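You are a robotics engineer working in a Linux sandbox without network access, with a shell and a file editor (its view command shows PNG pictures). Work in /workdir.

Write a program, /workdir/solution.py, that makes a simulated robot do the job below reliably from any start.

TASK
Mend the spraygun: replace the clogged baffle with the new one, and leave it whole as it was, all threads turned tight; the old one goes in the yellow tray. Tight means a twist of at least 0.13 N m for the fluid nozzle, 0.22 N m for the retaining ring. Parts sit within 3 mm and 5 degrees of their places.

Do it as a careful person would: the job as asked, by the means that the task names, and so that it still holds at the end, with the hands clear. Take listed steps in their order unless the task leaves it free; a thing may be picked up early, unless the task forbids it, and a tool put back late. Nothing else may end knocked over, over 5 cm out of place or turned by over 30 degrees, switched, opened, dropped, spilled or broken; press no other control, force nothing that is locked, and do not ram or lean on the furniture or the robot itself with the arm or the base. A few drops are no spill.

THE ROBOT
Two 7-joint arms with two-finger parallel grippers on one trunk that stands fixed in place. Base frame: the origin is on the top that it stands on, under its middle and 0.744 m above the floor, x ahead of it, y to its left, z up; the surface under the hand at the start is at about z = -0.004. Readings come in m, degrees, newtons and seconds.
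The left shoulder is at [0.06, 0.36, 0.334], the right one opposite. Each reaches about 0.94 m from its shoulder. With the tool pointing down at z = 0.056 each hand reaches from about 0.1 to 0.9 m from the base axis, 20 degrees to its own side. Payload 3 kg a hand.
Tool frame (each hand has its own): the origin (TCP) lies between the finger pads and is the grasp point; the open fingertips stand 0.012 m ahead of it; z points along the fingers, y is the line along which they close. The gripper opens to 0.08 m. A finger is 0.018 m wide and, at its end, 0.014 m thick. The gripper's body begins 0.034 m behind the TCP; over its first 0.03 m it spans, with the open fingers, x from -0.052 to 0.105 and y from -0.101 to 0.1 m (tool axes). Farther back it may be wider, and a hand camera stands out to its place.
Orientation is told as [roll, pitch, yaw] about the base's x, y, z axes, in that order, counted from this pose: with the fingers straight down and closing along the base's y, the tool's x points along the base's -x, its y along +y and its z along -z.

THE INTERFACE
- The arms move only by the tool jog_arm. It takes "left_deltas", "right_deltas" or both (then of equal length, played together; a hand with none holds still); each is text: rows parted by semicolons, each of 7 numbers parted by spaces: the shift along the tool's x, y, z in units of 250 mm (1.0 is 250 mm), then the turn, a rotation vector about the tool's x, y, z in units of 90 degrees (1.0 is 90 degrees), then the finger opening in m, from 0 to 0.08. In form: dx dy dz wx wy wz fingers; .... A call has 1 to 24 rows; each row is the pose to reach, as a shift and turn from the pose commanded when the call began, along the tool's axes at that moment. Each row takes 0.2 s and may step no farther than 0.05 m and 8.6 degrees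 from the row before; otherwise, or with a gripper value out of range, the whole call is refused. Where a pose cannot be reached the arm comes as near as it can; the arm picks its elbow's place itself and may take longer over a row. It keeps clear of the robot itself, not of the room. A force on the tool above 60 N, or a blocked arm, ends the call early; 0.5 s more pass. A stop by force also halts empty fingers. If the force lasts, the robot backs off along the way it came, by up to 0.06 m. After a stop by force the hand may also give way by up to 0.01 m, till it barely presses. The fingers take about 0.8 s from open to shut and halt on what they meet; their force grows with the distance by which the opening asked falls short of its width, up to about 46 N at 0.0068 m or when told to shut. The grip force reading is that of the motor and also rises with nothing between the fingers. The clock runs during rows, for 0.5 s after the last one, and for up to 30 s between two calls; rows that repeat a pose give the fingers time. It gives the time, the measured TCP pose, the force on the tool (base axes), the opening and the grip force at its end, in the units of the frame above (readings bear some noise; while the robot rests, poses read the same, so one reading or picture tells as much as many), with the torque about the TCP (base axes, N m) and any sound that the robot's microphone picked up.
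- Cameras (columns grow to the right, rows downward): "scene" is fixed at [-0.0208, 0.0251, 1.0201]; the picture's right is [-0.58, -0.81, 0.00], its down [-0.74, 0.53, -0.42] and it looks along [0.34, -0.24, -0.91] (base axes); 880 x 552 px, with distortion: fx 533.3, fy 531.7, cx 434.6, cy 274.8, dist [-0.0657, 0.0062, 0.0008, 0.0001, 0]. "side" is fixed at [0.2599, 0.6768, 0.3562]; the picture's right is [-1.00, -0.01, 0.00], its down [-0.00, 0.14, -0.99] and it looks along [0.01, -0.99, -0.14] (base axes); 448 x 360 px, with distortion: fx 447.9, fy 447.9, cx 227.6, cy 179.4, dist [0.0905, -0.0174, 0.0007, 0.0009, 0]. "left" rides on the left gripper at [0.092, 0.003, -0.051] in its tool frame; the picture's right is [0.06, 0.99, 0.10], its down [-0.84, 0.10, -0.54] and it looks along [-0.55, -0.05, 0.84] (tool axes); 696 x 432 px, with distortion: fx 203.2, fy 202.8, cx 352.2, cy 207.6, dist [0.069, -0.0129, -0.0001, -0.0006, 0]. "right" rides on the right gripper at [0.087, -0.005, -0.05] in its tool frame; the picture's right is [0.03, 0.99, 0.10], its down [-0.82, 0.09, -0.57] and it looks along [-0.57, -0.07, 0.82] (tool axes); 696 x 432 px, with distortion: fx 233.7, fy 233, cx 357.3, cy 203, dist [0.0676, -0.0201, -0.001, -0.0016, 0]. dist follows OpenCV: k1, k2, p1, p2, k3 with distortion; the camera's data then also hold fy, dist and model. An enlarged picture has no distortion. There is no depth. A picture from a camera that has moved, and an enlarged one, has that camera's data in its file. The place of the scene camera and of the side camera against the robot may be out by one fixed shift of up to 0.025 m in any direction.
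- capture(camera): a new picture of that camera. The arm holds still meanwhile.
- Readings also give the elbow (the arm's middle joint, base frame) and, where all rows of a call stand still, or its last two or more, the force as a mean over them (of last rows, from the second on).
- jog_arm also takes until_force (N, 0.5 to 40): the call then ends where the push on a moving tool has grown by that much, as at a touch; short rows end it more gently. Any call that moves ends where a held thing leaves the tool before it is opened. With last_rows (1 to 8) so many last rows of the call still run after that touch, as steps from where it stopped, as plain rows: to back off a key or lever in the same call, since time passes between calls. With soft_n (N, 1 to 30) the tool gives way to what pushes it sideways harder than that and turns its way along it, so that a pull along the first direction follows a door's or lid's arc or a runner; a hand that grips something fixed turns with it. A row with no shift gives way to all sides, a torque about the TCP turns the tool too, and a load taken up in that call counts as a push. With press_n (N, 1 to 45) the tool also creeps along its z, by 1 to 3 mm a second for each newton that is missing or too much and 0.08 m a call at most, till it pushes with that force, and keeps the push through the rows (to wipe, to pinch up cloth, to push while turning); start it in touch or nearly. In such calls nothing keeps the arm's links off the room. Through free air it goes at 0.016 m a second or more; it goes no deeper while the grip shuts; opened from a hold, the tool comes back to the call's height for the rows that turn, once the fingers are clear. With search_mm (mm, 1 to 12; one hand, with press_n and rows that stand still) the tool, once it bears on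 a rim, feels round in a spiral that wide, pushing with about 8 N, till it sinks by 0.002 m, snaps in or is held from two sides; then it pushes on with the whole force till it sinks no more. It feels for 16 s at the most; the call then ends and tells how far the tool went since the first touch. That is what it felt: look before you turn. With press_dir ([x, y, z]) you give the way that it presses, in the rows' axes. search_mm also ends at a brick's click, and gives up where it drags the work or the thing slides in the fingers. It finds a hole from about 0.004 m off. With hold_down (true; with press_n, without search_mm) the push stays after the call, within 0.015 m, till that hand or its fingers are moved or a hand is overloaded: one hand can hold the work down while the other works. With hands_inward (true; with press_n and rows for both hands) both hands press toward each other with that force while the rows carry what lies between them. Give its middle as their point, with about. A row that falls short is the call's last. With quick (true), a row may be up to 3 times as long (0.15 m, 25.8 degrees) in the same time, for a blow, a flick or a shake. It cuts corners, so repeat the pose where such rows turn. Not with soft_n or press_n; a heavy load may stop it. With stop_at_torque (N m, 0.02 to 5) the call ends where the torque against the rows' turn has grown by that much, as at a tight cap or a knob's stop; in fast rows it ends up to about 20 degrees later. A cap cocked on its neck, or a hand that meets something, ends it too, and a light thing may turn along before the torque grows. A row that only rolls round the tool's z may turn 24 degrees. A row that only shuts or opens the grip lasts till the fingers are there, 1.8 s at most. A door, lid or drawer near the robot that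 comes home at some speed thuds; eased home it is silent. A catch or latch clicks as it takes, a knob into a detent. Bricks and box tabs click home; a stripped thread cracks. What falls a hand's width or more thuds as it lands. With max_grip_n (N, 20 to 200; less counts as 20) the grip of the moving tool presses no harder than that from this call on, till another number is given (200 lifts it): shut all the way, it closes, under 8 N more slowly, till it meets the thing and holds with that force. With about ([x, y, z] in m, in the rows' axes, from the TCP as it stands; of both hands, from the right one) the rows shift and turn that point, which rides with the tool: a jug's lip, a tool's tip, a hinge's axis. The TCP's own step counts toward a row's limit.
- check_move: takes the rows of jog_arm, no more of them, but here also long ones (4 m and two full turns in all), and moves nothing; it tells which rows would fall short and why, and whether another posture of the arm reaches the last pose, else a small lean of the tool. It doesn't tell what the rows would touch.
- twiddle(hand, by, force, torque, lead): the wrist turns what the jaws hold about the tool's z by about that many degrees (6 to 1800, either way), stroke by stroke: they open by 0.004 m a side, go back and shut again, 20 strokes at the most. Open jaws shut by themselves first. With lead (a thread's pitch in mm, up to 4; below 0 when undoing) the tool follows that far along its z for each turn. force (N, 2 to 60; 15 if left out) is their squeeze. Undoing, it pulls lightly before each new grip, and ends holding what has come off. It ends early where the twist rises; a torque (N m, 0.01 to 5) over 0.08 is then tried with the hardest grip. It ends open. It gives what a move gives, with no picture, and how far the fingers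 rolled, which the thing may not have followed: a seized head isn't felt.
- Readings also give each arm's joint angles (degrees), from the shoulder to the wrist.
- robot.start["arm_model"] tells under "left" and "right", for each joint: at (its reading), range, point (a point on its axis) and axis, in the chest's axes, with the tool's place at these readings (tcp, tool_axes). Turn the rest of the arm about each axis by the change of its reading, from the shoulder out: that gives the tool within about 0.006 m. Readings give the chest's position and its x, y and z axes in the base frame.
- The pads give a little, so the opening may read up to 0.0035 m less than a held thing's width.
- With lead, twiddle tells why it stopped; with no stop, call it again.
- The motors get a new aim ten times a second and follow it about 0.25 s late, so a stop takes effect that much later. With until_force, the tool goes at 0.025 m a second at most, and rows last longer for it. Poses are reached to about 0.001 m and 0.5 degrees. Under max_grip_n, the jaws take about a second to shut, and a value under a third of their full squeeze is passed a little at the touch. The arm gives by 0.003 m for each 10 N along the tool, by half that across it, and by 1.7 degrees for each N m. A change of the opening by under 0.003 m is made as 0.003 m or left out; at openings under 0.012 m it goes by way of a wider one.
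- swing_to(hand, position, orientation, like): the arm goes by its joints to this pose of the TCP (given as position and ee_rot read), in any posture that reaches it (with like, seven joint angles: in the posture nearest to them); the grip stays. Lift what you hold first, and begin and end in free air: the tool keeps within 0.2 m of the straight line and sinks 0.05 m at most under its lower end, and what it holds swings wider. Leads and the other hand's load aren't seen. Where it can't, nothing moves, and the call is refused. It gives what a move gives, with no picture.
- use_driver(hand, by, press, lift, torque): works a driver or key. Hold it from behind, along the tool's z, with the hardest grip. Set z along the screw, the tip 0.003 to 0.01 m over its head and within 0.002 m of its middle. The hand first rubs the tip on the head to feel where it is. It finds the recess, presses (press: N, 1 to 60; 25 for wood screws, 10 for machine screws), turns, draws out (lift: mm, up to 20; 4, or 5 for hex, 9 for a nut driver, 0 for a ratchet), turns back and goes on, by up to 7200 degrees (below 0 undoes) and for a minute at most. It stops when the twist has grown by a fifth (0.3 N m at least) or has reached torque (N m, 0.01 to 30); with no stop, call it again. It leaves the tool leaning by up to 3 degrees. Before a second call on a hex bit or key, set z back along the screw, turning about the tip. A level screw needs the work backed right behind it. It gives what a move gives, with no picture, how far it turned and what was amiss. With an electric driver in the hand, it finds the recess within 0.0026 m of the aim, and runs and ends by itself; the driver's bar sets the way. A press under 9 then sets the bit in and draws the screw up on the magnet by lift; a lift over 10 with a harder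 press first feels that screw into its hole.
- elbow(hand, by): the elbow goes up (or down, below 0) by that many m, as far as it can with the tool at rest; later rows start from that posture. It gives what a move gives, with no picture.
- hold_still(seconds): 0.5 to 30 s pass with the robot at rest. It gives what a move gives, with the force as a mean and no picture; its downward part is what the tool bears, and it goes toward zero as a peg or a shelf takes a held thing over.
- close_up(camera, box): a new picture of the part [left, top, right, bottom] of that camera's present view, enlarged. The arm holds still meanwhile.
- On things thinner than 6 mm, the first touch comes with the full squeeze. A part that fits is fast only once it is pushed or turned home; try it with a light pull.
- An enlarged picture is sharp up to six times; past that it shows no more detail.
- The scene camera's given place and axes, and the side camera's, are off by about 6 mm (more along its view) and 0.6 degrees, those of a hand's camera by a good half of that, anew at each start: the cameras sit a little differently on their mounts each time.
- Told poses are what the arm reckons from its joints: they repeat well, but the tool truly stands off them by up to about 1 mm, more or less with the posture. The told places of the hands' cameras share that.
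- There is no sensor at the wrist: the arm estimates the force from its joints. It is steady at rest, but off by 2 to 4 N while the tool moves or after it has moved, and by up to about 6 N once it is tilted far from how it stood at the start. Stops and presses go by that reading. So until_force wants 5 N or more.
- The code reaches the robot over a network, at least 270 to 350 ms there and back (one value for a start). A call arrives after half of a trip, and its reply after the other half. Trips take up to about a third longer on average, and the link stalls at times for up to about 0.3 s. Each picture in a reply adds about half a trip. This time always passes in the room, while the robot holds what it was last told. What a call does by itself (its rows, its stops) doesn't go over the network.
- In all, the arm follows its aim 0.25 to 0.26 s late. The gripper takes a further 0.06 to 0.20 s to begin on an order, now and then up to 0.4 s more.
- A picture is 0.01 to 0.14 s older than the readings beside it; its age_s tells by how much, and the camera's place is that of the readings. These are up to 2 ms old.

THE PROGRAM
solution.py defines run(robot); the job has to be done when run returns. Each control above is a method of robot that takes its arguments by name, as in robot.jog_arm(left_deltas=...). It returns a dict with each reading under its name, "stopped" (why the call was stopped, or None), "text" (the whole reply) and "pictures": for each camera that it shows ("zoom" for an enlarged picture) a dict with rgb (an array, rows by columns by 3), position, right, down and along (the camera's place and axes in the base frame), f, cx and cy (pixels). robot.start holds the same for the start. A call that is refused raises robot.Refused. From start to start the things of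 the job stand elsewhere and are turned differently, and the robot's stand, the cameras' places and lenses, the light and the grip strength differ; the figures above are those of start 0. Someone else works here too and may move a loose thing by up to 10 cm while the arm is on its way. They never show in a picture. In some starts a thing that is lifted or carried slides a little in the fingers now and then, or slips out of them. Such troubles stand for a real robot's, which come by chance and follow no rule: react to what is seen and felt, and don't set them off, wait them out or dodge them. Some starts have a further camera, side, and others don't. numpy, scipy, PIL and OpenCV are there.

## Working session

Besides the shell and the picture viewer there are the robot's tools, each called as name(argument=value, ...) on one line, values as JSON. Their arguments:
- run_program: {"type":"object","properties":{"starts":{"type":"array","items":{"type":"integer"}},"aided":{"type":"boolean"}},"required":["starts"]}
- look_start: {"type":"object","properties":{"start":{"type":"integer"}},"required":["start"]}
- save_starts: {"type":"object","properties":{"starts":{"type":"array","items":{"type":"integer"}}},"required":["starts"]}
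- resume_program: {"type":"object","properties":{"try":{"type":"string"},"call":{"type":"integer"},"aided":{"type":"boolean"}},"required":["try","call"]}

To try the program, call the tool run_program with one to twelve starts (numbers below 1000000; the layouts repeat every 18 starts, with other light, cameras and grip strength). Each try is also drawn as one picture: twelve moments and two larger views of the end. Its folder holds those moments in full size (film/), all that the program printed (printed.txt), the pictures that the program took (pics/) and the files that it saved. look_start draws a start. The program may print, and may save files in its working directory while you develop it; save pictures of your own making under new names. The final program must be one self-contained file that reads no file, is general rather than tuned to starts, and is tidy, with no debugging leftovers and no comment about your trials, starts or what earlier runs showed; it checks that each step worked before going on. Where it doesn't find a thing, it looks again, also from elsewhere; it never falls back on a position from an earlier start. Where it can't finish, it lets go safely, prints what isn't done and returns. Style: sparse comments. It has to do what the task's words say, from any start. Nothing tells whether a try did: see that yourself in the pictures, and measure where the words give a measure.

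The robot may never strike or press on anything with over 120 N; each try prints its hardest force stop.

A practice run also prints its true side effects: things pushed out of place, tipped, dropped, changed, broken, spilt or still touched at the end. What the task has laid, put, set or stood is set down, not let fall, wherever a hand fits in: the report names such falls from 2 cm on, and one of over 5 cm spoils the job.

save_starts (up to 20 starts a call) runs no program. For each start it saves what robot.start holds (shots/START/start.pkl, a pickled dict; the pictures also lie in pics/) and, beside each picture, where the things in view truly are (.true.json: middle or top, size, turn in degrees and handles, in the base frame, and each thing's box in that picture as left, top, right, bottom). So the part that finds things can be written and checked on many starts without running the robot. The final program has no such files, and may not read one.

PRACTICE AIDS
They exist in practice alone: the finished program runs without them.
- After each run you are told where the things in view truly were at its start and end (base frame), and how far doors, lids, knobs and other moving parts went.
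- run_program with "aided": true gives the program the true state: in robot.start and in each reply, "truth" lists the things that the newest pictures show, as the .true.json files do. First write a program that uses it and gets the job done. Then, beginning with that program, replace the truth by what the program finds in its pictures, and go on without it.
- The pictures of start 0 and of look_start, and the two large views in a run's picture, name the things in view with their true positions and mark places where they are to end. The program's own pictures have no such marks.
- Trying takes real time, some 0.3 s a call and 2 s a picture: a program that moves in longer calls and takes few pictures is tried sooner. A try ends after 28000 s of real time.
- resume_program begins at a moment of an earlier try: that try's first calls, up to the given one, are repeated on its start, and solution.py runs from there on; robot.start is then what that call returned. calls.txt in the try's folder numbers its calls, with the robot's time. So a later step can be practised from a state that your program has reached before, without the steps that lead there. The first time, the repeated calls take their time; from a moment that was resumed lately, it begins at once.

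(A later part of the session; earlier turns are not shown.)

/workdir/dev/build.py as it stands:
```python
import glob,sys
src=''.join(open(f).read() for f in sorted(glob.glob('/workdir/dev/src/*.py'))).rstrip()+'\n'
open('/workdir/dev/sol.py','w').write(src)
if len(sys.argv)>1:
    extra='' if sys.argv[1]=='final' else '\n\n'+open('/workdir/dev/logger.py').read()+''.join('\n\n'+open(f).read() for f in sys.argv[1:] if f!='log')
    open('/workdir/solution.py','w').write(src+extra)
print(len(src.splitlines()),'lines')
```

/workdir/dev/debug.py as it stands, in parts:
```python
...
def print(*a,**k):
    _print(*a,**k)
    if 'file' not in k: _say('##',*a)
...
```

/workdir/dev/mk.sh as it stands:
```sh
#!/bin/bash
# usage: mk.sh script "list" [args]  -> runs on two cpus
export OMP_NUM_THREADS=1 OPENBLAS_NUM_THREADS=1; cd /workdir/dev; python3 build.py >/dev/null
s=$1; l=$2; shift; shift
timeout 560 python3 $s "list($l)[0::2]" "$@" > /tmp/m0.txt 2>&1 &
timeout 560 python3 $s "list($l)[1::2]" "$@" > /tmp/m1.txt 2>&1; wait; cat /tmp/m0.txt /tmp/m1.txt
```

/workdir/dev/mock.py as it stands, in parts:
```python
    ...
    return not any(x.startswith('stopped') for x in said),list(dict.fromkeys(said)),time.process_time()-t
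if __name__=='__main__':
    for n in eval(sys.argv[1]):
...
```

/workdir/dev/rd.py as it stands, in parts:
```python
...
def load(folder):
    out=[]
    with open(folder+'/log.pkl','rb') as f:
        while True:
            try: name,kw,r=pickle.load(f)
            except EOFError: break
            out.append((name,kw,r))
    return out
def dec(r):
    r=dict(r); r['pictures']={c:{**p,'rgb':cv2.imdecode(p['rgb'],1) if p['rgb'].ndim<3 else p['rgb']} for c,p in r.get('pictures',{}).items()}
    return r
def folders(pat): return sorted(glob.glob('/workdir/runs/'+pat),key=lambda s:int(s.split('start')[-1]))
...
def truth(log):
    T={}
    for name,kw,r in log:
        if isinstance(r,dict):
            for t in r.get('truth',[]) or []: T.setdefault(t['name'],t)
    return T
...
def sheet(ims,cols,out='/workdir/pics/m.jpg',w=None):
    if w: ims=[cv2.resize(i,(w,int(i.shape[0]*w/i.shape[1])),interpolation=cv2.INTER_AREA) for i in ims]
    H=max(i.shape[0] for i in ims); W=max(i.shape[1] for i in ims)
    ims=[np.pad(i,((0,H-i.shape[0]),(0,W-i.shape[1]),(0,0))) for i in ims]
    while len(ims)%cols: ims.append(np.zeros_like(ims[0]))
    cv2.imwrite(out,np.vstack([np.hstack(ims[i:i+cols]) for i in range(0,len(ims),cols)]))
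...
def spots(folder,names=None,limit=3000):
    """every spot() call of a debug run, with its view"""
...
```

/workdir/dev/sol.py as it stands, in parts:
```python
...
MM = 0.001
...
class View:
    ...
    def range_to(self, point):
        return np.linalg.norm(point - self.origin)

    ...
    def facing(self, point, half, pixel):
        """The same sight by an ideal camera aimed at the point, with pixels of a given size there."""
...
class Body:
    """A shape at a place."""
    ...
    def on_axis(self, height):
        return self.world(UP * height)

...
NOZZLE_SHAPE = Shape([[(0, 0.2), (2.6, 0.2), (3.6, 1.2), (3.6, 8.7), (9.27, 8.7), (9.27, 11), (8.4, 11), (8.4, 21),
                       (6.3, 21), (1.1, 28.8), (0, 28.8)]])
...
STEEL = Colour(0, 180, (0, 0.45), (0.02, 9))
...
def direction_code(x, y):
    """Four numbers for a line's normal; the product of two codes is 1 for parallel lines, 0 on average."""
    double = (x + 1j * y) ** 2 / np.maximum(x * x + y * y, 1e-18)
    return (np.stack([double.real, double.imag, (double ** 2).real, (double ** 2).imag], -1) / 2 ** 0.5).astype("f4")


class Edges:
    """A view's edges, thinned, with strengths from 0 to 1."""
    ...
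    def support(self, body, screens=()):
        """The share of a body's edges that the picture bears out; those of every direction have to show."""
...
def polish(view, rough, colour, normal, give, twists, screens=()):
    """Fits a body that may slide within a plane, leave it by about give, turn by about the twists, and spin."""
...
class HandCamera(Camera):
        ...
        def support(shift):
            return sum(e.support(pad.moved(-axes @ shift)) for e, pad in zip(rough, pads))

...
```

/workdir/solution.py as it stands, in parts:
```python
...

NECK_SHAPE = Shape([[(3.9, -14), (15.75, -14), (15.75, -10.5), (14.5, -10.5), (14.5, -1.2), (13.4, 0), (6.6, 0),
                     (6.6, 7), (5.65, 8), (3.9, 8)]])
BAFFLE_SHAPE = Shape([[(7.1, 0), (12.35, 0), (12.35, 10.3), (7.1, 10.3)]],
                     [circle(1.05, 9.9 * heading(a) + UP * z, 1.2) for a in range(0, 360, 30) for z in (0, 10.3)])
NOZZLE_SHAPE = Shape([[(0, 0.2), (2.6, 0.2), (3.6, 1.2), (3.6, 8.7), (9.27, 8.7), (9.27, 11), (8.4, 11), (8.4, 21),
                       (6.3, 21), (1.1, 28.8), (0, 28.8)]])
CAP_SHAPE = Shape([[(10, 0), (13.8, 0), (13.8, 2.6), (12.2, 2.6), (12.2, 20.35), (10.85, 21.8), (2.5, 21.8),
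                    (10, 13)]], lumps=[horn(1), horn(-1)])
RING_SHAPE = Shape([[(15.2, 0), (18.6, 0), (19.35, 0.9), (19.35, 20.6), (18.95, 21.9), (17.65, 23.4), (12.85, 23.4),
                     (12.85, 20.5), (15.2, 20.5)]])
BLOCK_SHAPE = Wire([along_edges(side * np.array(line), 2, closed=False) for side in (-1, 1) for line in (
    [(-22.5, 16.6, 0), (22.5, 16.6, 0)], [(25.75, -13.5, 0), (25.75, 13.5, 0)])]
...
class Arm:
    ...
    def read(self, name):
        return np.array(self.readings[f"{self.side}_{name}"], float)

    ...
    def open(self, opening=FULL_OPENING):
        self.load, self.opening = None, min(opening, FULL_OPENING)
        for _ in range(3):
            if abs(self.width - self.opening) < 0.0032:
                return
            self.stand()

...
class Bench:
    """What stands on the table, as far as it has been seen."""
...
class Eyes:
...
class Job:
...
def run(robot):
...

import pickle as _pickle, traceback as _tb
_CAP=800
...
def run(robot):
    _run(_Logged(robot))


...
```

```bash
cd /workdir; c() { cut -c1-170 | sed 's/np.float64//g; s/the twist at the wrist rose to the //'; }; echo ---6; grep -n "" runs/030_start6/debug.txt | sed -n '/tighten the fluid nozzle/,$p' | cut -d: -f2- | c; echo ---10; sed -n '/tighten the fluid nozzle/,$p' runs/030_start10/debug.txt | grep -v "look_in_hand [a-z]" | c
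```

```text
---6
[301] ## done: fit and tighten the fluid nozzle
[304] sight_loose cap sup 0.70 o [341.7 -73.3  -8.1] d [0.2 2.2 0.5] lean 0.2 yaw 144.6 s 1.112 rng 0.20 n 96 t 1.5
[307] reach_for air cap right 0 0.0 [341.6 -73.4  10.1 105.    0. ] [ 40.9   9.6   4.  155.2  -3.1  15.1 -57.2]
[308] sight_loose cap sup 0.71 o [341.7 -73.4  -7.8] d [0.1 0.  0.7] lean 0.4 yaw 144.3 s 1.112 rng 0.14 n 96 t 1.4
[316] shut right w 26.2 31.8 [341.4 -73.4  11. ]
[318] look_in_hand cap sup 0.65 o [ 0.2 -0.3 18.1] d [ 0.1 -0.3  0.4] lean -0.2 yaw 140.5 s 1.112 rng 0.10 n 21 t 0.6
[318] look_in_hand => o [ 0.1 -0.3 18.2] lean -0.3
[320] carry OnGun 0 [160.5 -30.6 173.1  90.3  -0.3]
[321] look_in_hand cap sup 0.63 o [ 0.4 -0.1 17.9] d [ 0.3  0.2 -0.4] lean -0.3 yaw 140.4 s 1.112 rng 0.10 n 21 t 0.6
[321] look_in_hand => o [ 0.2 -0.2 18. ] lean -0.4
[325] feel right TOUCH [0.  0.4 5.9] [ 1.9 -0.8 -0.2]
[325] lower OnGun True off [0.  0.4 0.1] [160.7 -30.6 173.   90.1  -0.4]
[328] sight_on_gun cap sup 0.67 o [160.7 -30.9 154.6] d [-0.1 -0.3 -0.4] lean 0.2 yaw -50.1 s 1.112 rng 0.14 n 20 t 0.6
[328] ## done: fit the air cap
[331] sight_loose ring sup 0.59 o [308.9  21.8  -7.3] d [-0.   1.4  1.3] lean 0.4 yaw -3.1 s 1.112 rng 0.15 n 26 t 0.6
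[334] reach_for retaining ring right 6 0.0 [309.   22.3  17.7  60.   10. ] [ 52.2  17.2   4.6 137.   -3.   35.8  -0.8]
[335] sight_loose ring sup 0.59 o [309.4  22.6  -7.8] d [0.6 0.8 0.7] lean 0.9 yaw -2.3 s 1.112 rng 0.16 n 26 t 0.6
[340] shut right w 42.2 32.3 [309.4  22.9  17. ]
[342] look_in_hand ring sup 0.60 o [-2.6 -0.1 23.9] d [ 1.5 -0.1 -0.4] lean 9.1 yaw -133.1 s 1.112 rng 0.11 n 21 t 0.4
[342] look_in_hand => o [-3.7 -0.2 24.3] lean 9.8
[344] carry OnGun 5 [160.4 -30.4 165.3 120.    9.8]
[345] look_in_hand ring sup 0.58 o [-2.7 -0.1 23.8] d [ 1.1  0.1 -0.5] lean 9.3 yaw -131.4 s 1.112 rng 0.11 n 21 t 0.4
[345] look_in_hand => o [-3.6 -0.  24.2] lean 9.8
[351] feel right TOUCH [-0.1  0.2  4.8] [ 1.1 -0.2  3.2]
[351] lower OnGun True off [-0.1  0.2 -1. ] [160.5 -30.2 165.2 120.    9.8]
[354] sight_on_gun ring sup 0.59 o [160.8 -30.8 140.8] d [ 0.  -0.2  5.1] lean 0.6 yaw 128.7 s 1.112 rng 0.17 n 9 t 0.4
[356] reach_for retaining ring right 0 0.0 [161.  -30.7 165.  120.    0. ] [ 68.4 -29.9   5.  161.6   3.2  48.2 -49.4]
[357] sight_on_gun ring sup 0.62 o [161.3 -30.8 140.4] d [ 0.5 -0.1  4.7] lean 0.4 yaw 126.8 s 1.112 rng 0.17 n 9 t 0.4
[361] twiddle right {'torque': 0.36, 'by': 900, 'force': 25, 'lead': 1.25} (900.0, '') [160.8 -30.8 161.4] w 64.0
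[362] twiddle right {'torque': 0.36, 'by': 607, 'force': 25, 'lead': 1.25} (201.0, 'torque asked for') [161.  -30.3 159.6] w 64.0
[363] twiddle right {'torque': 0.36, 'by': 60, 'force': 45, 'lead': 0.2} (2.0, 'torque asked for') [161.  -30.3 159.6] w 65.0
[366] sight_on_gun ring sup 0.66 o [160.6 -30.8 136. ] d [-0.3 -0.1  0.4] lean 0.4 yaw 128.6 s 1.112 rng 0.17 n 9 t 0.4
[366] ## done: fit and tighten the retaining ring
[369] cpu 82.358894796
---10
[291] ## done: fit and tighten the fluid nozzle
[294] sight_loose cap sup 0.68 o [ 320.2 -118.6   -8.5] d [-1.1  0.   0.5] lean 0.5 yaw 70.2 s 1.049 rng 0.21 n 96 t 1.3
[297] reach_for air cap right 5 0.0 [ 320.4 -118.    10.    75.    10. ] [  5.1   8.8  36.3 156.  -24.5  27.4 -10.7]
[298] sight_loose cap sup 0.68 o [ 321.5 -118.5   -8.3] d [1.2 0.  0.7] lean 0.6 yaw 69.6 s 1.049 rng 0.16 n 96 t 1.3
[303] shut right w 24.9 32.5 [ 321.9 -117.6   10. ]
[305] look_in_hand => o [-2.3 -0.6 18.1] lean 8.9
[307] carry OnGun 17 [ 77.8 -91.4 163.8  87.4   8.9]
[308] look_in_hand => o [-1.3 -0.5 19.3] lean 5.3
[312] feel right TOUCH [0.6 0.5 5.5] [ 1.   1.6 -1. ]
[312] lower OnGun True off [ 0.6  0.5 -0.3] [ 77.9 -91.5 164.9  86.5   5.3]
[315] sight_on_gun cap sup 0.67 o [ 78.2 -92.1 144.9] d [-0.2 -0.2 -0.7] lean 0.5 yaw 85.2 s 1.049 rng 0.16 n 20 t 0.6
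[315] ## done: fit the air cap
[318] sight_loose ring sup 0.52 o [258.  -38.3  -8.5] d [-0.2  0.2  0.5] lean 1.1 yaw -1.6 s 1.049 rng 0.16 n 26 t 0.6
[321] reach_for retaining ring right 5 0.0 [258.1 -38.1  15.8 105.   10. ] [ 23.1   9.9  34.4 152.9 -27.5  28.5 -22.3]
[322] sight_loose ring sup 0.53 o [258.3 -39.   -8.1] d [ 0.2 -0.6  0.9] lean 1.0 yaw -3.0 s 1.049 rng 0.17 n 26 t 0.6
[327] shut right w 39.4 31.0 [258.5 -38.6  16.3]
[329] look_in_hand => o [-3.8 -0.2 23. ] lean 10.5
[331] carry OnGun 25 [ 78.  -91.7 155.6 120.   10.5]
[332] look_in_hand => o [-3.7 -0.4 22.6] lean 10.1
[336] feel right TOUCH [-0.2  0.7  7.6] [-0.1  1.   0.2]
[336] lower OnGun True off [-0.2  0.7  1.8] [ 77.9 -91.9 155.2 120.   10.1]
[339] sight_on_gun ring sup 0.59 o [ 78.4 -92.1 132.5] d [ 0.  -0.2  5.1] lean 0.8 yaw 85.0 s 1.049 rng 0.18 n 9 t 0.4
[341] reach_for retaining ring right 41 0.0 [ 78.4 -91.8 156.1  75.    0. ] [ 53.4 -55.7  39.2 172.2  36.1  62.  -16.1]
[342] sight_on_gun ring sup 0.60 o [ 78.2 -92.1 132.3] d [-0.2 -0.2  4.9] lean 0.6 yaw 83.9 s 1.049 rng 0.18 n 9 t 0.4
[346] twiddle right {'torque': 0.36, 'by': 900, 'force': 25, 'lead': 1.25} (900.0, '') [ 78.2 -92.1 151.7] w 61.2
[347] twiddle right {'torque': 0.36, 'by': 261, 'force': 25, 'lead': 1.25} (261.0, '') [ 77.9 -91.8 150.3] w 61.2
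[348] twiddle right {'torque': 0.36, 'by': 240, 'force': 45, 'lead': 0.2} (155.0, 'torque asked for') [ 78.1 -92.1 150.1] w 60.9
[349] twiddle right {'torque': 0.36, 'by': 60, 'force': 45, 'lead': 0.2} (0.0, 'the arm has no room for the strokes') [ 78.1 -92.1 150. ] w 40.0
[350] twiddle right {'torque': 0.36, 'by': 60, 'force': 45, 'lead': 0.2} (0.0, 'the arm has no room for the strokes') [ 78.1 -92.1 150. ] w 40.0
[351] twiddle right {'torque': 0.36, 'by': 60, 'force': 45, 'lead': 0.2} (0.0, 'the arm has no room for the strokes') [ 78.1 -92.1 150. ] w 40.0
[352] twiddle right {'torque': 0.36, 'by': 60, 'force': 45, 'lead': 0.2} (0.0, 'the arm has no room for the strokes') [ 78.1 -92.  150. ] w 40.0
[355] sight_on_gun ring sup 0.59 o [ 78.1 -92.  126.8] d [-0.3 -0.1 -0.6] lean 0.5 yaw 83.7 s 1.049 rng 0.18 n 9 t 0.4
[355] ## done: fit and tighten the retaining ring
[358] cpu 63.905733366
```

```bash
cd /workdir && cat > dev/yaw.py <<'E'
import sys; sys.path.insert(0,'/workdir/dev')
from rd import *
for f in folders(sys.argv[1]):
    n=-1; last=None; out=[]
    for name,kw,r in load(f):
        if name=='note': continue
        n+=1
        if isinstance(r,dict):
            for t in r.get('truth') or []:
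                if t['name']=='air cap' and t['centre'][2]>.1 and t['yaw']!=last: out.append('%d%s:%d'%(n,name[0],t['yaw'])); last=t['yaw']
    print(f[-11:],' '.join(out))
E
python3 dev/yaw.py '030_*'; grep twiddle runs/030_start10/debug.txt | cut -c1-190 | head -12
```

```text
/030_start0 0s:-87
/030_start1 0s:-51 334j:-52 341j:-51 342j:-52
/030_start2 0s:-86
/030_start5 0s:-87 434j:-86 464j:-85
/030_start6 0s:130 351j:138
/030_start7 0s:-86 107j:-85 111j:-69 112s:-66 114j:-8 265j:-85 267j:-86 268j:-85
/030_start8 0s:-90 257j:-89 259j:-90 262j:-89
/030_start9 0s:-91 270j:-89
030_start10 0s:85 307j:87 309j:86 336j:76
030_start11 0s:92
030_start13 0s:-50 276j:-51 278j:-50 316t:-51
030_start15 0s:-85 84j:-86 99t:-85
[73] twiddle right {'by': -1800, 'force': 60, 'lead': -1.25} (234.0, '') [ 78.7 -89.4 152.4] w 60.9
[74] twiddle right {'by': -1800, 'force': 60, 'lead': -1.25} (299.0, '') [ 78.9 -88.  153.2] w 60.0
[75] twiddle right {'by': -1800, 'force': 60, 'lead': -1.25} (360.0, '') [ 78.  -92.1 155.3] w 59.7
[91] twiddle right {'by': -1800, 'force': 60, 'lead': -1.25} (336.0, '') [ 78.3 -89.  156.2] w 59.2
[92] twiddle right {'by': -1800, 'force': 60, 'lead': -1.25} (160.0, 'it has come off its thread and is still held') [ 77.  -93.6 161.6] w 39.1
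[149] twiddle right {'by': -1800, 'force': 60, 'lead': -1.0} (373.0, '') [ 78.6 -91.3 162.8] w 26.7
[150] twiddle right {'by': -1800, 'force': 60, 'lead': -1.0} (301.0, '') [ 78.5 -90.2 163.9] w 27.8
[151] twiddle right {'by': -1800, 'force': 60, 'lead': -1.0} (421.0, 'it has come off its thread and is still held') [ 78.3 -91.8 172. ] w 16.5
[285] twiddle right {'torque': 0.2, 'by': 900, 'force': 25, 'lead': 1.0} (900.0, '') [ 78.2 -92.  159.5] w 28.1
[286] twiddle right {'torque': 0.2, 'by': 240, 'force': 45, 'lead': 0.2} (2.0, 'the twist at the wrist rose to the torque asked for') [ 78.1 -92.3 160. ] w 27.8
[287] twiddle right {'torque': 0.2, 'by': 60, 'force': 45, 'lead': 0.2} (60.0, '') [ 77.8 -92.  159.7] w 27.5
[288] twiddle right {'torque': 0.2, 'by': 240, 'force': 45, 'lead': 0.2} (2.0, 'the twist at the wrist rose to the torque asked for') [ 77.5 -91.8 159.6] w 27.8
```

```bash
cd /workdir && cat > dev/tw2.py <<'E'
import sys; sys.path.insert(0,'/workdir/dev')
from rd import *
for f in folders(sys.argv[1]):
    out=[]; prev=None
    for name,kw,r in load(f):
        if name=='twiddle' and isinstance(r,dict):
            st=r['stopped'] or ''
            out.append('%s%d>%d%s@%.1f'%('' if prev=='twiddle' else '| ',kw['by'],r.get('fingers rolled',0),'T' if 'torque' in st else 'off' if 'come off' in st else '?'+st[:30] if st else '',r[kw['hand']+'_position'][2]*1000))
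        if name in('twiddle','close_up'): prev=name
    print(f[-7:],' '.join(out))
E
python3 dev/tw2.py '030_*'; python3 - <<'E'
import sys; sys.path.insert(0,'/workdir/dev')
from rd import *
n=-1
for name,kw,r in load('/workdir/runs/030_start10'):
    if name=='note': continue
    n+=1
    if n in(73,285,286,287,288,289,349): print(n,r['time_s'],r['right_ee_rot'],r['right_joint angles'],r['right_moment'],r['right_force']); 
    if n in (286,): print(r['text'][:1500])
E
```

```text
_start0 | -1800>-731@153.4 -1800>-540off@159.9 | -1800>-910off@169.0
_start1 | -1800>-910@173.0 -1800>-180off@179.2 | -1800>-910@181.5 -1800>-540off@187.5 | 900>900@180.5 370>370@180.1 226>171T@180.0 60>2T@180.0 | 900>900@169.5 168>168@168.3 240>2T@168.1 60>2T@167.8
_start2 | -1800>-861@151.1 -1800>-350off@156.8 | -1800>-860off@165.7 | 900>900@158.4 240>108T@158.0 60>1T@157.9 | 240>2T@157.8 60>0T@157.7 | 900>900@149.3 262>219T@147.8 60>1T@147.7
_start5 | -1800>-871@153.8 -1800>-180off@159.1 | -1800>-870@163.5 -1800>-360off@169.5 | 900>900@160.0 351>351@159.5 171>171@159.4 135>131T@158.9 60>2T@158.5 | 164>164@160.0 240>2T@159.9 60>0T@159.8 | 900>900@150.8 240>2T@150.7 60>2T@150.5
_start6 | -1800>-871@163.9 -1800>-360off@170.0 | -1800>-950off@179.3 | 900>855T@170.3 60>2T@170.1 | 900>900@161.4 607>201T@159.6 60>2T@159.6
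_start7 | -1800>-900@168.1 -1800>-360off@173.3 | -1800>-870@178.6 -1800>-210off@184.2 | 900>900@174.8 240>240@174.9 240>114T@173.6 60>12T@173.6 | 900>900@165.6 223>223@165.4 166>124T@164.9 60>1T@164.8
_start8 | -1800>-860@161.5 -1800>-360off@167.3 | -1800>-860off@177.8 | 900>882T@168.6 60>60@168.6 240>2T@168.7 60>16T@168.8 | 900>900@160.3 202>202@159.4 240>12T@159.4 60>1T@159.3
_start9 | -1800>-900@151.3 -1800>-180off@156.5 | -1800>-900@158.5 -1800>-360off@163.8 | 900>900@156.3 240>240@156.5 240>1T@156.4 60>1T@156.3 | 900>900@146.6 240>32T@146.1 60>2T@146.0
start10 | -1800>-234@152.4 -1800>-299@153.2 -1800>-360@155.3 | -1800>-336@156.2 -1800>-160off@161.6 | -1800>-373@162.8 -1800>-301@163.9 -1800>-421off@172.0 | 900>900@159.5 240>2T@160.0 60>60@159.7 240>2T@159.6 60>1T@159.4 | 900>900@151.7 261>261@150.3 240>155T@150.1 60>0?the arm has no room for the st@150.0 60>0?the arm has no room for the st@150.0 60>0?the arm has no room for the st@150.0 60>0?the arm has no room for the st@150.0
start11 | -1800>-890@165.4 -1800>-400off@171.1 | -1800>-870off@179.3 | 900>900@173.0 328>118T@172.3 60>60@172.5 148>29T@172.4 60>1T@172.4 | 900>900@160.6 240>128T@160.8 60>1T@160.7
start13 | -1800>-681@170.5 -1800>-551off@176.1 | -1800>-731@183.1 -1800>-360off@189.1 | 900>900@179.4 240>12T@179.2 60>1T@179.0 | 900>900@168.7 240>37T@168.4 60>2T@168.3
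start15 | -1800>-911@167.0 -1800>-180off@172.6 | -1800>-731@170.2 -1800>-721@173.5 -1800>-361off@178.8 | -1800>-860off@181.5 | 900>900@173.1 240>70T@172.8 60>1T@172.7 | 900>900@163.4 240>103T@163.0 60>16T@162.9
73 178.9 [0.1, -0.4, -102.5] [40.4, -46.6, 64.0, 174.0, 58.9, 49.8, -209.8] [-0.02, -0.07, 0.11] [0.5, 0.0, 0.7]
285 1026.0 [-0.8, 0.1, 74.3] [36.4, -58.7, 70.0, 173.4, 65.6, 60.9, -30.4] [-0.05, 0.04, 0.12] [0.8, 0.9, -0.3]
286 1038.5 [-0.4, -0.1, 65.9] [36.5, -58.8, 69.6, 173.5, 65.8, 61.0, -22.3] [-0.01, 0.01, -0.01] [0.6, -0.4, 0.3]
time_s: 1038.5
left_position: [0.3002, 0.6602, 0.46]
left_ee_rot: [-0.1, 0.0, 6.0]
left_force: [0.1, 2.0, 0.0]
left_mean force: [0.16, 2.11, -0.04]
left_moment: [-0.23, 0.15, 0.01]
left_grip_width: 0.08
left_grip_force: 0.0
left_joint angles: [-50.0, -31.7, -1.1, 130.8, -0.4, 81.0, -44.8]
left_elbow: [-0.0029, 0.2881, 0.6458]
right_position: [0.0781, -0.0923, 0.16]
right_ee_rot: [-0.4, -0.1, 65.9]
right_force: [0.6, -0.4, 0.3]
right_mean force: [0.61, -0.16, 0.38]
right_moment: [-0.01, 0.01, -0.01]
right_grip_width: 0.0278
right_grip_force: 0.1
right_joint angles: [36.5, -58.8, 69.6, 173.5, 65.8, 61.0, -22.3]
right_elbow: [-0.191, -0.45, 0.522]
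chest position: [0.0, 0.0, 0.3341]
chest axes: [[1.0, 0.0, 0.0], [0.0, 1.0, 0.0], [0.0, 0.0, 1.0]]
fingers rolled: 2.0
strokes: 2
stopped: the twist at the wrist rose to the torque asked for
287 1055.4 [0.1, -0.7, 6.6] [36.9, -58.8, 69.8, 173.7, 66.0, 60.5, 37.2] [0.11, -0.29, 0.06] [-1.8, -0.3, 0.1]
288 1067.7 [-0.1, -0.8, -2.2] [36.6, -59.1, 70.1, 173.5, 66.0, 61.0, 46.1] [-0.12, 0.0, -0.16] [0.4, 1.5, -1.8]
289 1080.0 [-0.1, -0.8, -4.3] [36.8, -58.5, 69.9, 173.5, 65.6, 60.4, 48.4] [0.02, -0.08, 0.08] [0.1, 0.8, 0.0]
349 1303.9 [-0.1, -0.3, 55.5] [40.3, -48.4, 65.7, 174.6, 61.6, 50.4, -8.8] [0.02, 0.06, -0.07] [0.6, 0.9, -0.6]
```

```bash
cd /workdir && grep -h "nozzle sup" runs/030_start*/debug.txt | awk '{print $2, $5}' | sort | awk '{a[$1]=a[$1]" "$2} END{for(k in a) print k, a[k]}' | sed 's/ 0\./ /g' | cut -c1-420; c() { cut -c1-150 | sed 's/np.float64//g; s/the twist at the wrist rose to the //'; }; for s in 1 2 5; do echo "-- $s"; grep -E "nozzle sup|##.*again" runs/030_start$s/debug.txt | grep -v "rng [01]\.[3-9]\|rng 1\|in_hand" | awk '$5<0.4 || /##/' | head -8| c; done; echo; grep -A14 "slipped" runs/030_start0/debug.txt | c
```

```text
sight_on_gun  14 24 31 31 37 40 42 43 44 44 44 44 45 46 46 46 47 47 47 47 48 48 48 49 49 50 50 50 50 50 51 51 51 52 52 52 52 54 55 55 55 55 56 56 56 56 57 57 57 57 57 57 57 57 58 58 58 59 60 60 60 61 62 62 66
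sight_loose  01 01 01 02 03 03 03 03 03 03 04 04 04 04 04 05 06 06 06 06 07 07 07 07 08 08 08 08 08 09 09 09 09 09 09 09 09 10 10 10 10 10 10 10 10 10 10 11 11 11 11 11 12 12 12 12 13 13 13 13 13 13 13 13 14 14 14 14 14 14 14 14 14 14 14 14 14 14 14 14 14 14 14 14 14 14 14 14 14 14 15 15 15 15 15 15 15 15 15 15 15 15 15 15 15 16 16 16 16 16 16 16 16 16 16 16 16 16 16 16 16 16 16 16 16 16 16 16 16 16 16 16 17 17 17 17
look_in_hand  49 49 50 50 51 51 51 51 52 52 52 52 54 54 54 54 54 54 54 55 55 55 55 55 55 55 56 56 56 56 56 56 57 57 57 57 57 57 57 57 57 57 58 58 59 59 59 59 59 60 60 60 60 62 62
-- 1
[152] sight_loose nozzle sup 0.32 o [ 155.5 -157.6    2.2] d [15.1 -0.1 -9.6] lean 0.2 yaw -0.2 s 1.114 rng 0.16 n 25 t 0.4
[194] ## the fluid nozzle was not found; trying again
[236] sight_loose nozzle sup 0.38 o [ 155.7 -157.7    2.2] d [15.8  0.3 -9.6] lean 0.1 yaw -0.2 s 1.114 rng 0.16 n 25 t 0.4
-- 2
[185] ## the fingers did not close on the new baffle; trying again
[262] sight_on_gun nozzle sup 0.14 o [261.1 -54.9 131.7] d [-4.2 -5.3 -2.9] lean 20.2 yaw 92.8 s 1.009 rng 0.17 n 9 t 0.2
[262] ## the fluid nozzle did not screw down to its seat; trying again
[264] sight_on_gun nozzle sup 0.24 o [260.5 -55.  130.8] d [-4.8 -5.5 -3.8] lean 21.4 yaw 90.8 s 1.009 rng 0.17 n 9 t 0.2
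[306] ## the fluid nozzle was not found; trying again
-- 5
[256] sight_loose nozzle sup 0.39 o [316.1 178.5  -2.1] d [14.5 -0.1 -8.6] lean 0.0 yaw -0.2 s 1.013 rng 0.15 n 25 t 0.4
[341] sight_on_gun nozzle sup 0.31 o [296.5 -81.1 136.3] d [-0.1 -0.   0.4] lean 0.1 yaw 93.6 s 1.013 rng 0.15 n 9 t 0.2
[341] ## the fluid nozzle did not screw down to its seat; trying again
[343] sight_on_gun nozzle sup 0.31 o [296.6 -81.1 136.2] d [0.  0.  0.3] lean 0.3 yaw 93.6 s 1.013 rng 0.15 n 9 t 0.2
[366] sight_loose nozzle sup 0.19 o [ 288.8 -219.9   11.6] d [  4.1 -18.    0. ] lean 95.1 yaw -83.3 s 1.013 rng 0.20 n 24 t 0.3
[394] ## the fluid nozzle was not found; trying again

[141] ## the fluid nozzle slipped out of the fingers; trying again
[146] sight_loose nozzle sup 0.13 o [360.5  85.3   6.5] d [38.8 -0.7 -0. ] lean 94.9 yaw 30.0 s 1.010 rng 0.21 n 24 t 0.3
[154] find_tray True (array([ 172. , -164. ,    8.3]), 96) t 1.2
[155] sight_loose nozzle sup 0.21 o [356.6 -98.7  11.6] d [31.2  1.3 -0. ] lean 94.9 yaw 2.0 s 1.010 rng 0.64 n 24 t 0.4
[156] sight_loose nozzle sup 0.27 o [ 316.5 -119.6   11.6] d [ -6.9 -31.6  -0. ] lean 95.0 yaw -90.9 s 1.010 rng 1.07 n 24 t 0.3
[157] sight_loose nozzle sup 0.18 o [305.9 -57.6  11.6] d [-21.5  28.4  -0. ] lean 94.9 yaw 165.4 s 1.010 rng 0.74 n 24 t 0.4
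[158] sight_loose nozzle sup 0.19 o [533.2 218.4   6.5] d [63.8 12.4 -0. ] lean 95.0 yaw 1.2 s 1.010 rng 1.16 n 24 t 0.3
[159] sight_loose nozzle sup 0.14 o [341.9  44.9   6.5] d [  0.5 -33.1  -0. ] lean 95.0 yaw -75.7 s 1.010 rng 1.08 n 24 t 0.4
[160] sight_loose nozzle sup 0.25 o [ 272.  -118.7   11.6] d [ 14.6 -18.7   0. ] lean 95.0 yaw -86.0 s 1.010 rng 1.06 n 24 t 0.3
[161] sight_loose nozzle sup 0.27 o [299.7 -77.7  11.6] d [38.3 24.3  0. ] lean 95.2 yaw 92.8 s 1.010 rng 0.65 n 24 t 0.4
[162] sight_loose nozzle sup 0.21 o [310.6 -33.2  11.6] d [-10.8 -37.2   0. ] lean 95.0 yaw 167.2 s 1.010 rng 0.72 n 24 t 0.4
[167] find_tray True (array([ 172. , -162. ,    8.3]), 96) t 1.4
[168] sight_loose nozzle sup 0.10 o [556.6 128.7   6.6] d [  7.2 -17.3  -0. ] lean 95.0 yaw -103.3 s 1.010 rng 0.51 n 24 t 0.4
[169] sight_loose nozzle sup 0.08 o [418.6 165.5   6.6] d [35.2  9.5  0. ] lean 95.0 yaw 20.8 s 1.010 rng 0.66 n 24 t 0.4
[170] sight_loose nozzle sup 0.19 o [391.5 170.6   2.7] d [ 6.   4.6 -3.9] lean 0.0 yaw 0.0 s 1.010 rng 1.09 n 25 t 0.3
```

```bash
cd /workdir && cat > dev/showspot.py <<'E'
import sys; sys.path.insert(0,'/workdir/dev')
from rd import *
ims=[]
for a in sys.argv[1:]:
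    f,ns=a.split(':'); ns=[int(n) for n in ns.split(',')]; f='/workdir/runs/'+f.replace('_','_start')
    for s in spots(f,limit=max(ns)+1):
        if s['n'] in ns:
            im=s['view'].rgb[...,::-1]; k=320/max(im.shape[:2]); ims.append(cv2.resize(im,None,fx=k,fy=k,interpolation=cv2.INTER_AREA))
            ims.append(cv2.resize(cv2.imread(glob.glob(f+'/fit/%04d_*'%s['n'])[0]),(320,320),interpolation=cv2.INTER_AREA))
sheet(ims,4)
E
python3 dev/showspot.py 030_0:146 030_1:152 030_2:262,264 030_5:256,341
```

```text
(no output)
```

View /workdir/pics/m.jpg

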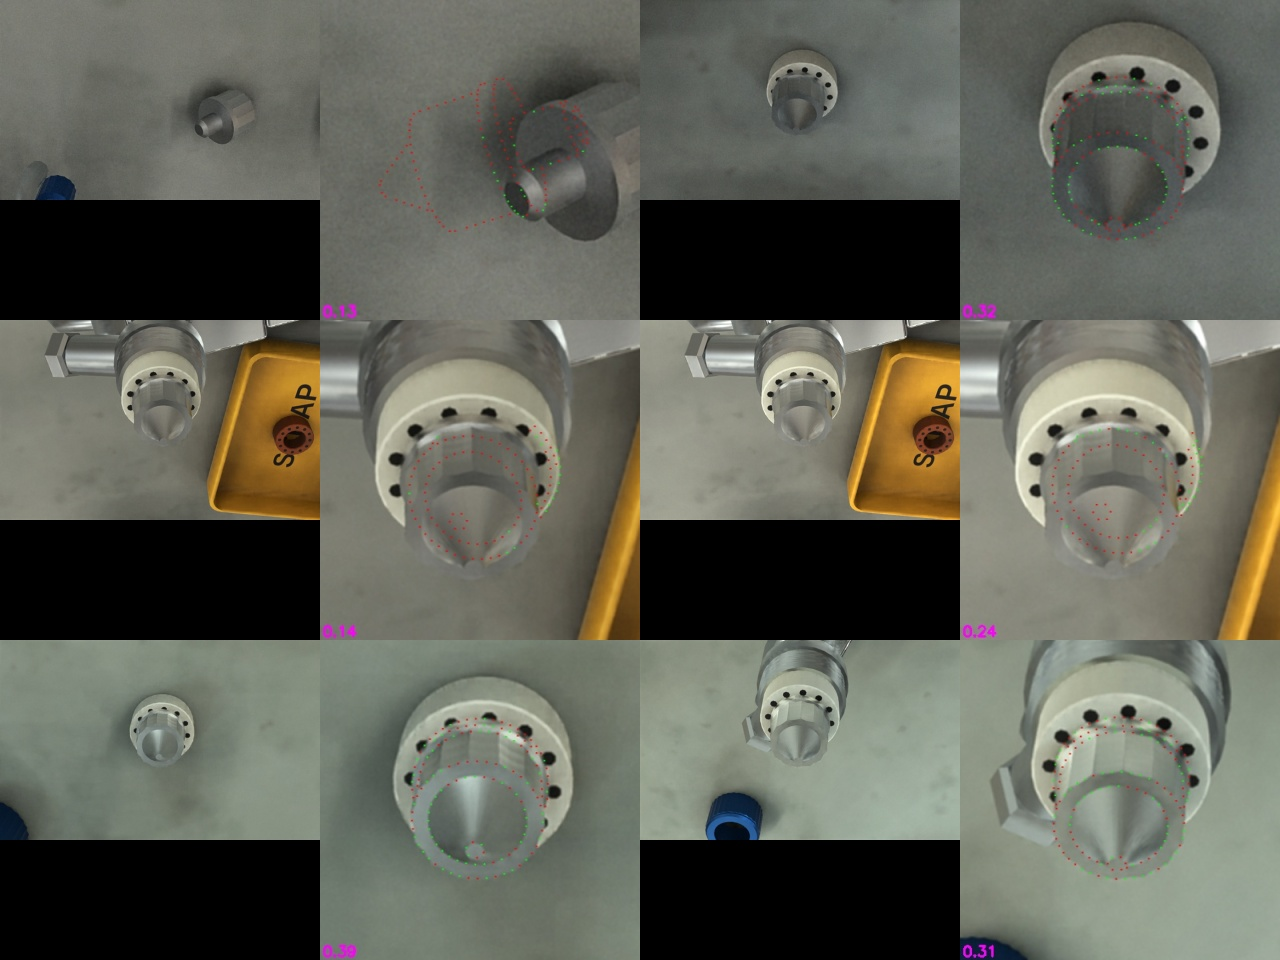

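```bash
cd /workdir && mkdir -p data && cat > dev/replay.py <<'E'
"""Replays a logged run with its own solution.py and dumps the inputs of the vision calls to data/RUN.pkl"""
import sys,types,copy,io; sys.path.insert(0,'/workdir/dev')
from rd import *
SH=['NECK_SHAPE','BAFFLE_SHAPE','NOZZLE_SHAPE','CAP_SHAPE','RING_SHAPE','BLOCK_SHAPE']
class Done(BaseException): pass
class Replay:
    class Refused(Exception): pass
    def __init__(s,folder): s.f=open(folder+'/log.pkl','rb'); s.start=dec(pickle.load(s.f)[2]); s.n=0; s.truth={}
    def __getattr__(s,name):
        def call(**kw):
            while True:
                try: n,k,r=pickle.load(s.f)
                except EOFError: raise Done
                if n!='note': break
            s.n+=1
            if n!=name: print('diverged at',s.n,n,name); raise Done
            if isinstance(r,str): raise s.Refused(r)
            s.truth.update({t['name']:t for t in r.get('truth') or []})
            return dec(r)
        return call
def dump(folder):
    m=types.ModuleType('sol'); sys.modules['sol']=m
    exec(open(folder+'/solution.py').read().split('import pickle as _pickle')[0],m.__dict__); m.print=lambda *a:None
    R=Replay(folder); out=open('/workdir/data/'+folder.split('/')[-1]+'.pkl','wb'); ids={id(getattr(m,k)):k for k in SH}
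    class P(pickle.Pickler):
        def persistent_id(s,o):
            if isinstance(o,np.ndarray) and o.dtype==np.uint8 and o.ndim==3: return cv2.imencode('.png',o)[1].tobytes()
            return ids.get(id(o))
    J=m.Job(R); ids[id(J.bench.head.shape)]='head'; m.Job=lambda r:J
    spot=m.spot
    def sp(*a):
        r=spot(*a); fr=sys._getframe(1); part=fr.f_locals.get('part')
        P(out).dump(dict(kind='spot',n=R.n,who=fr.f_code.co_name,part=part and part.name,args=a,support=r.support,body=r.body,prior=part and (part.body or part.hold),truth=dict(R.truth))); return r
    m.spot=sp
    sv=m.Eyes.survey
    def survey(s,*a):
        v=sv(s,*a)
        if s.bench.ring.body or s.bench.cap.body: P(out).dump(dict(kind='survey',n=R.n,views=v,bench=s.bench,truth=dict(R.truth)))
        return v
    m.Eyes.survey=survey
    try: m.run(R)
    except Done: pass
def records(pat,kind='spot'):
    import sol; head=sol.Bench().head.shape
    class U(pickle.Unpickler):
        def persistent_load(s,k): return cv2.imdecode(np.frombuffer(k,np.uint8),1) if isinstance(k,bytes) else head if k=='head' else getattr(sol,k)
    for p in sorted(glob.glob('/workdir/data/'+pat+'.pkl')):
        f=open(p,'rb')
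        while True:
            try: r=U(f).load()
            except EOFError: break
            if r['kind']==kind: yield dict(r,run=p.split('/')[-1][:-4].replace('start',''))
if __name__=='__main__':
    for n in eval(sys.argv[1]): dump('/workdir/runs/%s_start%d'%(sys.argv[2],n))
E
dev/mk.sh replay.py "[0,1,2,5,6,7,8,9,10,11,13,15]" 030; du -sh data; df -h /workdir | tail -1; ls data
```

```text
510M	data
/dev/vda        252G  5.3G   76G   7% /
030_start0.pkl
030_start1.pkl
030_start10.pkl
030_start11.pkl
030_start13.pkl
030_start15.pkl
030_start2.pkl
030_start5.pkl
030_start6.pkl
030_start7.pkl
030_start8.pkl
030_start9.pkl
```

```bash
cd /workdir && cat > /tmp/a.py <<'E'
import sys; sys.path.insert(0,'/workdir/dev')
from replay import *; import sol; from sol import *
import collections
class E2(Edges):
    def __init__(self, view, blur, k, floor):
        self.view = view
        image = cv2.GaussianBlur(np.log(view.rgb.astype(np.float32) + 25), (0, 0), blur)
        gx, gy = (cv2.Scharr(image, cv2.CV_32F, *order, scale=1 / 32) for order in ((1, 0), (0, 1)))
        normal = np.sqrt(((gx + 1j * gy) ** 2).mean(-1))
        size = np.abs(normal); self.noise=np.percentile(size,30)
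        contrast=max(floor,k*self.noise)
        ridge = (size / (cv2.dilate(size, np.ones((3, 3))) + 1e-9)) ** 3
        strength = ridge * size ** 2 / (size ** 2 + contrast ** 2)
        self.field = direction_code(normal.real, normal.imag) * strength[..., None]
V=[(0.8,0,.02),(0.8,0,.01),(0.8,0,.006),(0.8,3,.002),(1.2,0,.006),(1.2,3,.002),(1.2,5,.002)]
pos=[];neg=[]; noise=collections.defaultdict(list); rng=np.random.default_rng(0)
for r in records('030_*'):
    if r['part']!='fluid nozzle' or r['who']=='look_in_hand': continue
    view,guesses,colour,within,normal,give,twists,screens=r['args']; t=r['truth'].get('fluid nozzle')
    b=r['body']; good=t and np.linalg.norm(b.middle-t['centre'])<.004
    if not good and rng.random()>.3: continue
    pixel = max(b.reach / 120, 0.2 * MM, view.range_to(b.middle) / 1800); near=view.facing(b.middle,1.25*b.reach,pixel)
    Es=[E2(near,*v) for v in V]; (pos if good else neg).append([e.support(b,screens) for e in Es]); noise[r['run']].append(Es[0].noise)
np.set_printoptions(precision=2,suppress=True)
print(V); print(len(pos),len(neg)); print(np.percentile(pos,[0,5,25,50],axis=0)); print(np.percentile(neg,[50,90,100],axis=0)); print({k:round(float(np.median(v)),4) for k,v in noise.items()})
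E
python3 /tmp/a.py
```

```text
[(0.8, 0, 0.02), (0.8, 0, 0.01), (0.8, 0, 0.006), (0.8, 3, 0.002), (1.2, 0, 0.006), (1.2, 3, 0.002), (1.2, 5, 0.002)]
120 75
[[0.13 0.18 0.21 0.16 0.2  0.16 0.12]
 [0.24 0.25 0.25 0.24 0.26 0.25 0.24]
 [0.46 0.48 0.49 0.48 0.5  0.48 0.45]
 [0.53 0.55 0.55 0.54 0.57 0.56 0.54]]
[[0.17 0.2  0.21 0.19 0.2  0.2  0.18]
 [0.27 0.29 0.3  0.27 0.3  0.27 0.24]
 [0.31 0.32 0.34 0.31 0.35 0.33 0.31]]
{'030_0': 0.0049, '030_1': 0.0068, '030_10': 0.0063, '030_11': 0.0044, '030_13': 0.0034, '030_15': 0.004, '030_2': 0.0058, '030_5': 0.0043, '030_6': 0.0034, '030_7': 0.0046, '030_8': 0.0055, '030_9': 0.0039}
```

```bash
cd /workdir && cat > /tmp/a.py <<'E'
import sys; sys.path.insert(0,'/workdir/dev')
from replay import *; import sol; from sol import *
V=[(.2,.02),(.3,.02),(.3,.012),(.3,.008),(.4,.02),(.4,.012),(.4,.008)]
pos=[];neg=[];tags=[];ntags=[]; rng=np.random.default_rng(0)
for r in records('030_*'):
    if r['part']!='fluid nozzle' or r['who']=='look_in_hand': continue
    view,guesses,colour,within,normal,give,twists,screens=r['args']; t=r['truth'].get('fluid nozzle')
    b=r['body']; good=t and np.linalg.norm(b.middle-t['centre'])<.004 and abs(b.lean-t['tilt'])<8
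    if not good and rng.random()>.3 and view.range_to(b.middle)>.3: continue
    row=[]
    for px,c in V:
        pixel = max(b.reach / 120, px * MM, view.range_to(b.middle) / 1800); row.append(Edges(view.facing(b.middle,1.25*b.reach,pixel),c).support(b,screens))
    (pos if good else neg).append(row); (tags if good else ntags).append((r['run'],r['n'],round(view.range_to(b.middle),2),round(b.lean)))
np.set_printoptions(precision=2,suppress=True)
print(V); print(len(pos),len(neg)); print(np.percentile(pos,[25,50],axis=0)); print(np.percentile(neg,[50,90],axis=0))
for i in np.argsort(np.array(pos)[:,2])[:12]: print('pos',np.array(pos[i]),*tags[i])
for i in np.argsort(-np.array(neg)[:,2])[:6]: print('neg',np.array(neg[i]),*ntags[i])
E
python3 /tmp/a.py
```

```text
[(0.2, 0.02), (0.3, 0.02), (0.3, 0.012), (0.3, 0.008), (0.4, 0.02), (0.4, 0.012), (0.4, 0.008)]
112 86
[[0.48 0.44 0.46 0.46 0.41 0.42 0.43]
 [0.54 0.52 0.53 0.54 0.49 0.5  0.51]]
[[0.17 0.17 0.18 0.2  0.17 0.19 0.2 ]
 [0.26 0.26 0.28 0.29 0.26 0.29 0.29]]
pos [0.32 0.27 0.29 0.31 0.25 0.27 0.29] 030_5 341 0.15 0
pos [0.32 0.27 0.3  0.31 0.25 0.27 0.28] 030_5 343 0.15 0
pos [0.37 0.32 0.34 0.36 0.27 0.29 0.31] 030_10 291 0.16 1
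pos [0.32 0.32 0.36 0.37 0.32 0.34 0.35] 030_1 152 0.16 0
pos [0.37 0.36 0.37 0.38 0.32 0.33 0.34] 030_10 195 0.16 1
pos [0.39 0.35 0.37 0.39 0.32 0.35 0.36] 030_10 166 0.17 0
pos [0.38 0.35 0.38 0.39 0.33 0.35 0.36] 030_5 256 0.15 0
pos [0.38 0.36 0.39 0.41 0.34 0.37 0.38] 030_1 236 0.16 0
pos [0.43 0.38 0.4  0.41 0.33 0.34 0.35] 030_1 317 0.17 0
pos [0.4  0.37 0.4  0.42 0.34 0.37 0.38] 030_11 269 0.15 0
pos [0.44 0.38 0.41 0.43 0.34 0.36 0.37] 030_15 255 0.16 0
pos [0.44 0.39 0.42 0.43 0.37 0.39 0.4 ] 030_6 294 0.15 0
neg [0.29 0.29 0.3  0.31 0.29 0.31 0.31] 030_0 529 0.65 95
neg [0.27 0.27 0.29 0.31 0.27 0.29 0.31] 030_0 483 1.06 95
neg [0.28 0.28 0.29 0.3  0.29 0.3  0.31] 030_0 365 0.57 95
neg [0.25 0.25 0.29 0.31 0.25 0.29 0.31] 030_0 388 0.75 95
neg [0.26 0.26 0.29 0.3  0.26 0.29 0.3 ] 030_0 346 1.06 95
neg [0.26 0.26 0.29 0.3  0.26 0.29 0.3 ] 030_0 207 1.06 95
```

```bash
cd /workdir && cat > /tmp/a.py <<'E'
import sys; sys.path.insert(0,'/workdir/dev')
from replay import *; import sol; from sol import *
V=[(.2,.02),(.2,.01),(.15,.012),(.15,.006),(.12,.006)]
pos=[];neg=[];tags=[];ntags=[]
for r in records('030_*'):
    if r['who']=='look_in_hand': continue
    view,guesses,colour,within,normal,give,twists,screens=r['args']; t=r['truth'].get('fluid nozzle'); b=r['body']
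    if view.range_to(b.middle)>.3: continue
    if r['part']=='fluid nozzle':
        good=True
        if not (t and np.linalg.norm(b.middle-t['centre'])<.004 and abs(b.lean-t['tilt'])<8): continue
    elif r['part'] in('new baffle','clogged baffle','nozzle rest') and r['support']>.4:
        good=False; screens=[s for s in screens if getattr(s,'shape',0) is not NOZZLE_SHAPE]+[b]
        b=polish(view,Body(NOZZLE_SHAPE,b.on_axis(b.shape.high-8.7),scale=b.scale),STEEL,normal,give,twists,screens).body
    else: continue
    row=[Edges(view.facing(b.middle,1.25*b.reach,px*MM),c).support(b,screens) for px,c in V]
    (pos if good else neg).append(row); (tags if good else ntags).append((r['run'],r['n'],r['part'],r['who']))
np.set_printoptions(precision=2,suppress=True)
print(V); print(len(pos),len(neg)); print(np.percentile(pos,[0,3,10,25,50],axis=0)); print(np.percentile(neg,[50,90,97,100],axis=0))
for i in np.argsort(-np.array(neg)[:,2])[:3]: print('neg',np.array(neg[i]),*ntags[i])
E
python3 /tmp/a.py
```

```text
Traceback (most recent call last):
  File "/tmp/a.py", line 7, in <module>
    view,guesses,colour,within,normal,give,twists,screens=r['args']; t=r['truth'].get('fluid nozzle'); b=r['body']
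    ^^^^^^^^^^^^^^^^^^^^^^^^^^^^^^^^^^^^^^^^^^^^^^^^^^^^^
ValueError: not enough values to unpack (expected 8, got 7)
```

```bash
cd /workdir && sed -i "s/if r\['who'\]=='look_in_hand': continue/if r['who']=='look_in_hand' or not r['part']: continue/" /tmp/a.py; python3 /tmp/a.py
```

```text
Traceback (most recent call last):
  File "/tmp/a.py", line 14, in <module>
    b=polish(view,Body(NOZZLE_SHAPE,b.on_axis(b.shape.high-8.7),scale=b.scale),STEEL,normal,give,twists,screens).body
      ~~~~~~^^^^^^^^^^^^^^^^^^^^^^^^^^^^^^^^^^^^^^^^^^^^^^^^^^^^^^^^^^^^^^^^^^^^^^^^^^^^^^^^^^^^^^^^^^^^^^^^^^^^
  File "/workdir/dev/sol.py", line 503, in polish
    body = adjusted(refine(lambda x: [(edges, near, adjusted(x))], [give, 0.004, 0.004, *twists, 10], screens=screens))
                    ~~~~~~^^^^^^^^^^^^^^^^^^^^^^^^^^^^^^^^^^^^^^^^^^^^^^^^^^^^^^^^^^^^^^^^^^^^^^^^^^^^^^^^^^^^^^^^^^^^
  File "/workdir/dev/sol.py", line 469, in refine
    points, tangents = body.edges(view, screens)
                       ~~~~~~~~~~^^^^^^^^^^^^^^^
  File "/workdir/dev/sol.py", line 302, in edges
    seen &= ~screen.contains(marches).any(1)
             ~~~~~~~~~~~~~~~^^^^^^^^^
  File "/workdir/dev/sol.py", line 264, in contains
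    return self.shape.contains(self.local(points))
           ^^^^^^^^^^^^^^^^^^^
AttributeError: 'Wire' object has no attribute 'contains'
```

```bash
cd /workdir && sed -i "s/is not NOZZLE_SHAPE\]+\[b\]/is not NOZZLE_SHAPE]+[b]*(b.shape is BAFFLE_SHAPE)/" /tmp/a.py; python3 /tmp/a.py
```

```text
[(0.2, 0.02), (0.2, 0.01), (0.15, 0.012), (0.15, 0.006), (0.12, 0.006)]
112 100
[[0.32 0.36 0.35 0.37 0.36]
 [0.37 0.4  0.4  0.42 0.43]
 [0.43 0.46 0.46 0.48 0.47]
 [0.48 0.5  0.5  0.51 0.51]
 [0.54 0.56 0.56 0.57 0.56]]
[[0.07 0.08 0.08 0.1  0.1 ]
 [0.11 0.12 0.12 0.14 0.15]
 [0.12 0.14 0.14 0.15 0.17]
 [0.27 0.27 0.28 0.29 0.29]]
neg [0.27 0.27 0.28 0.29 0.29] 030_13 190 new baffle sight_loose
neg [0.11 0.14 0.15 0.18 0.18] 030_1 207 clogged baffle sight_on_gun
neg [0.14 0.15 0.15 0.16 0.17] 030_2 69 new baffle sight_loose
```

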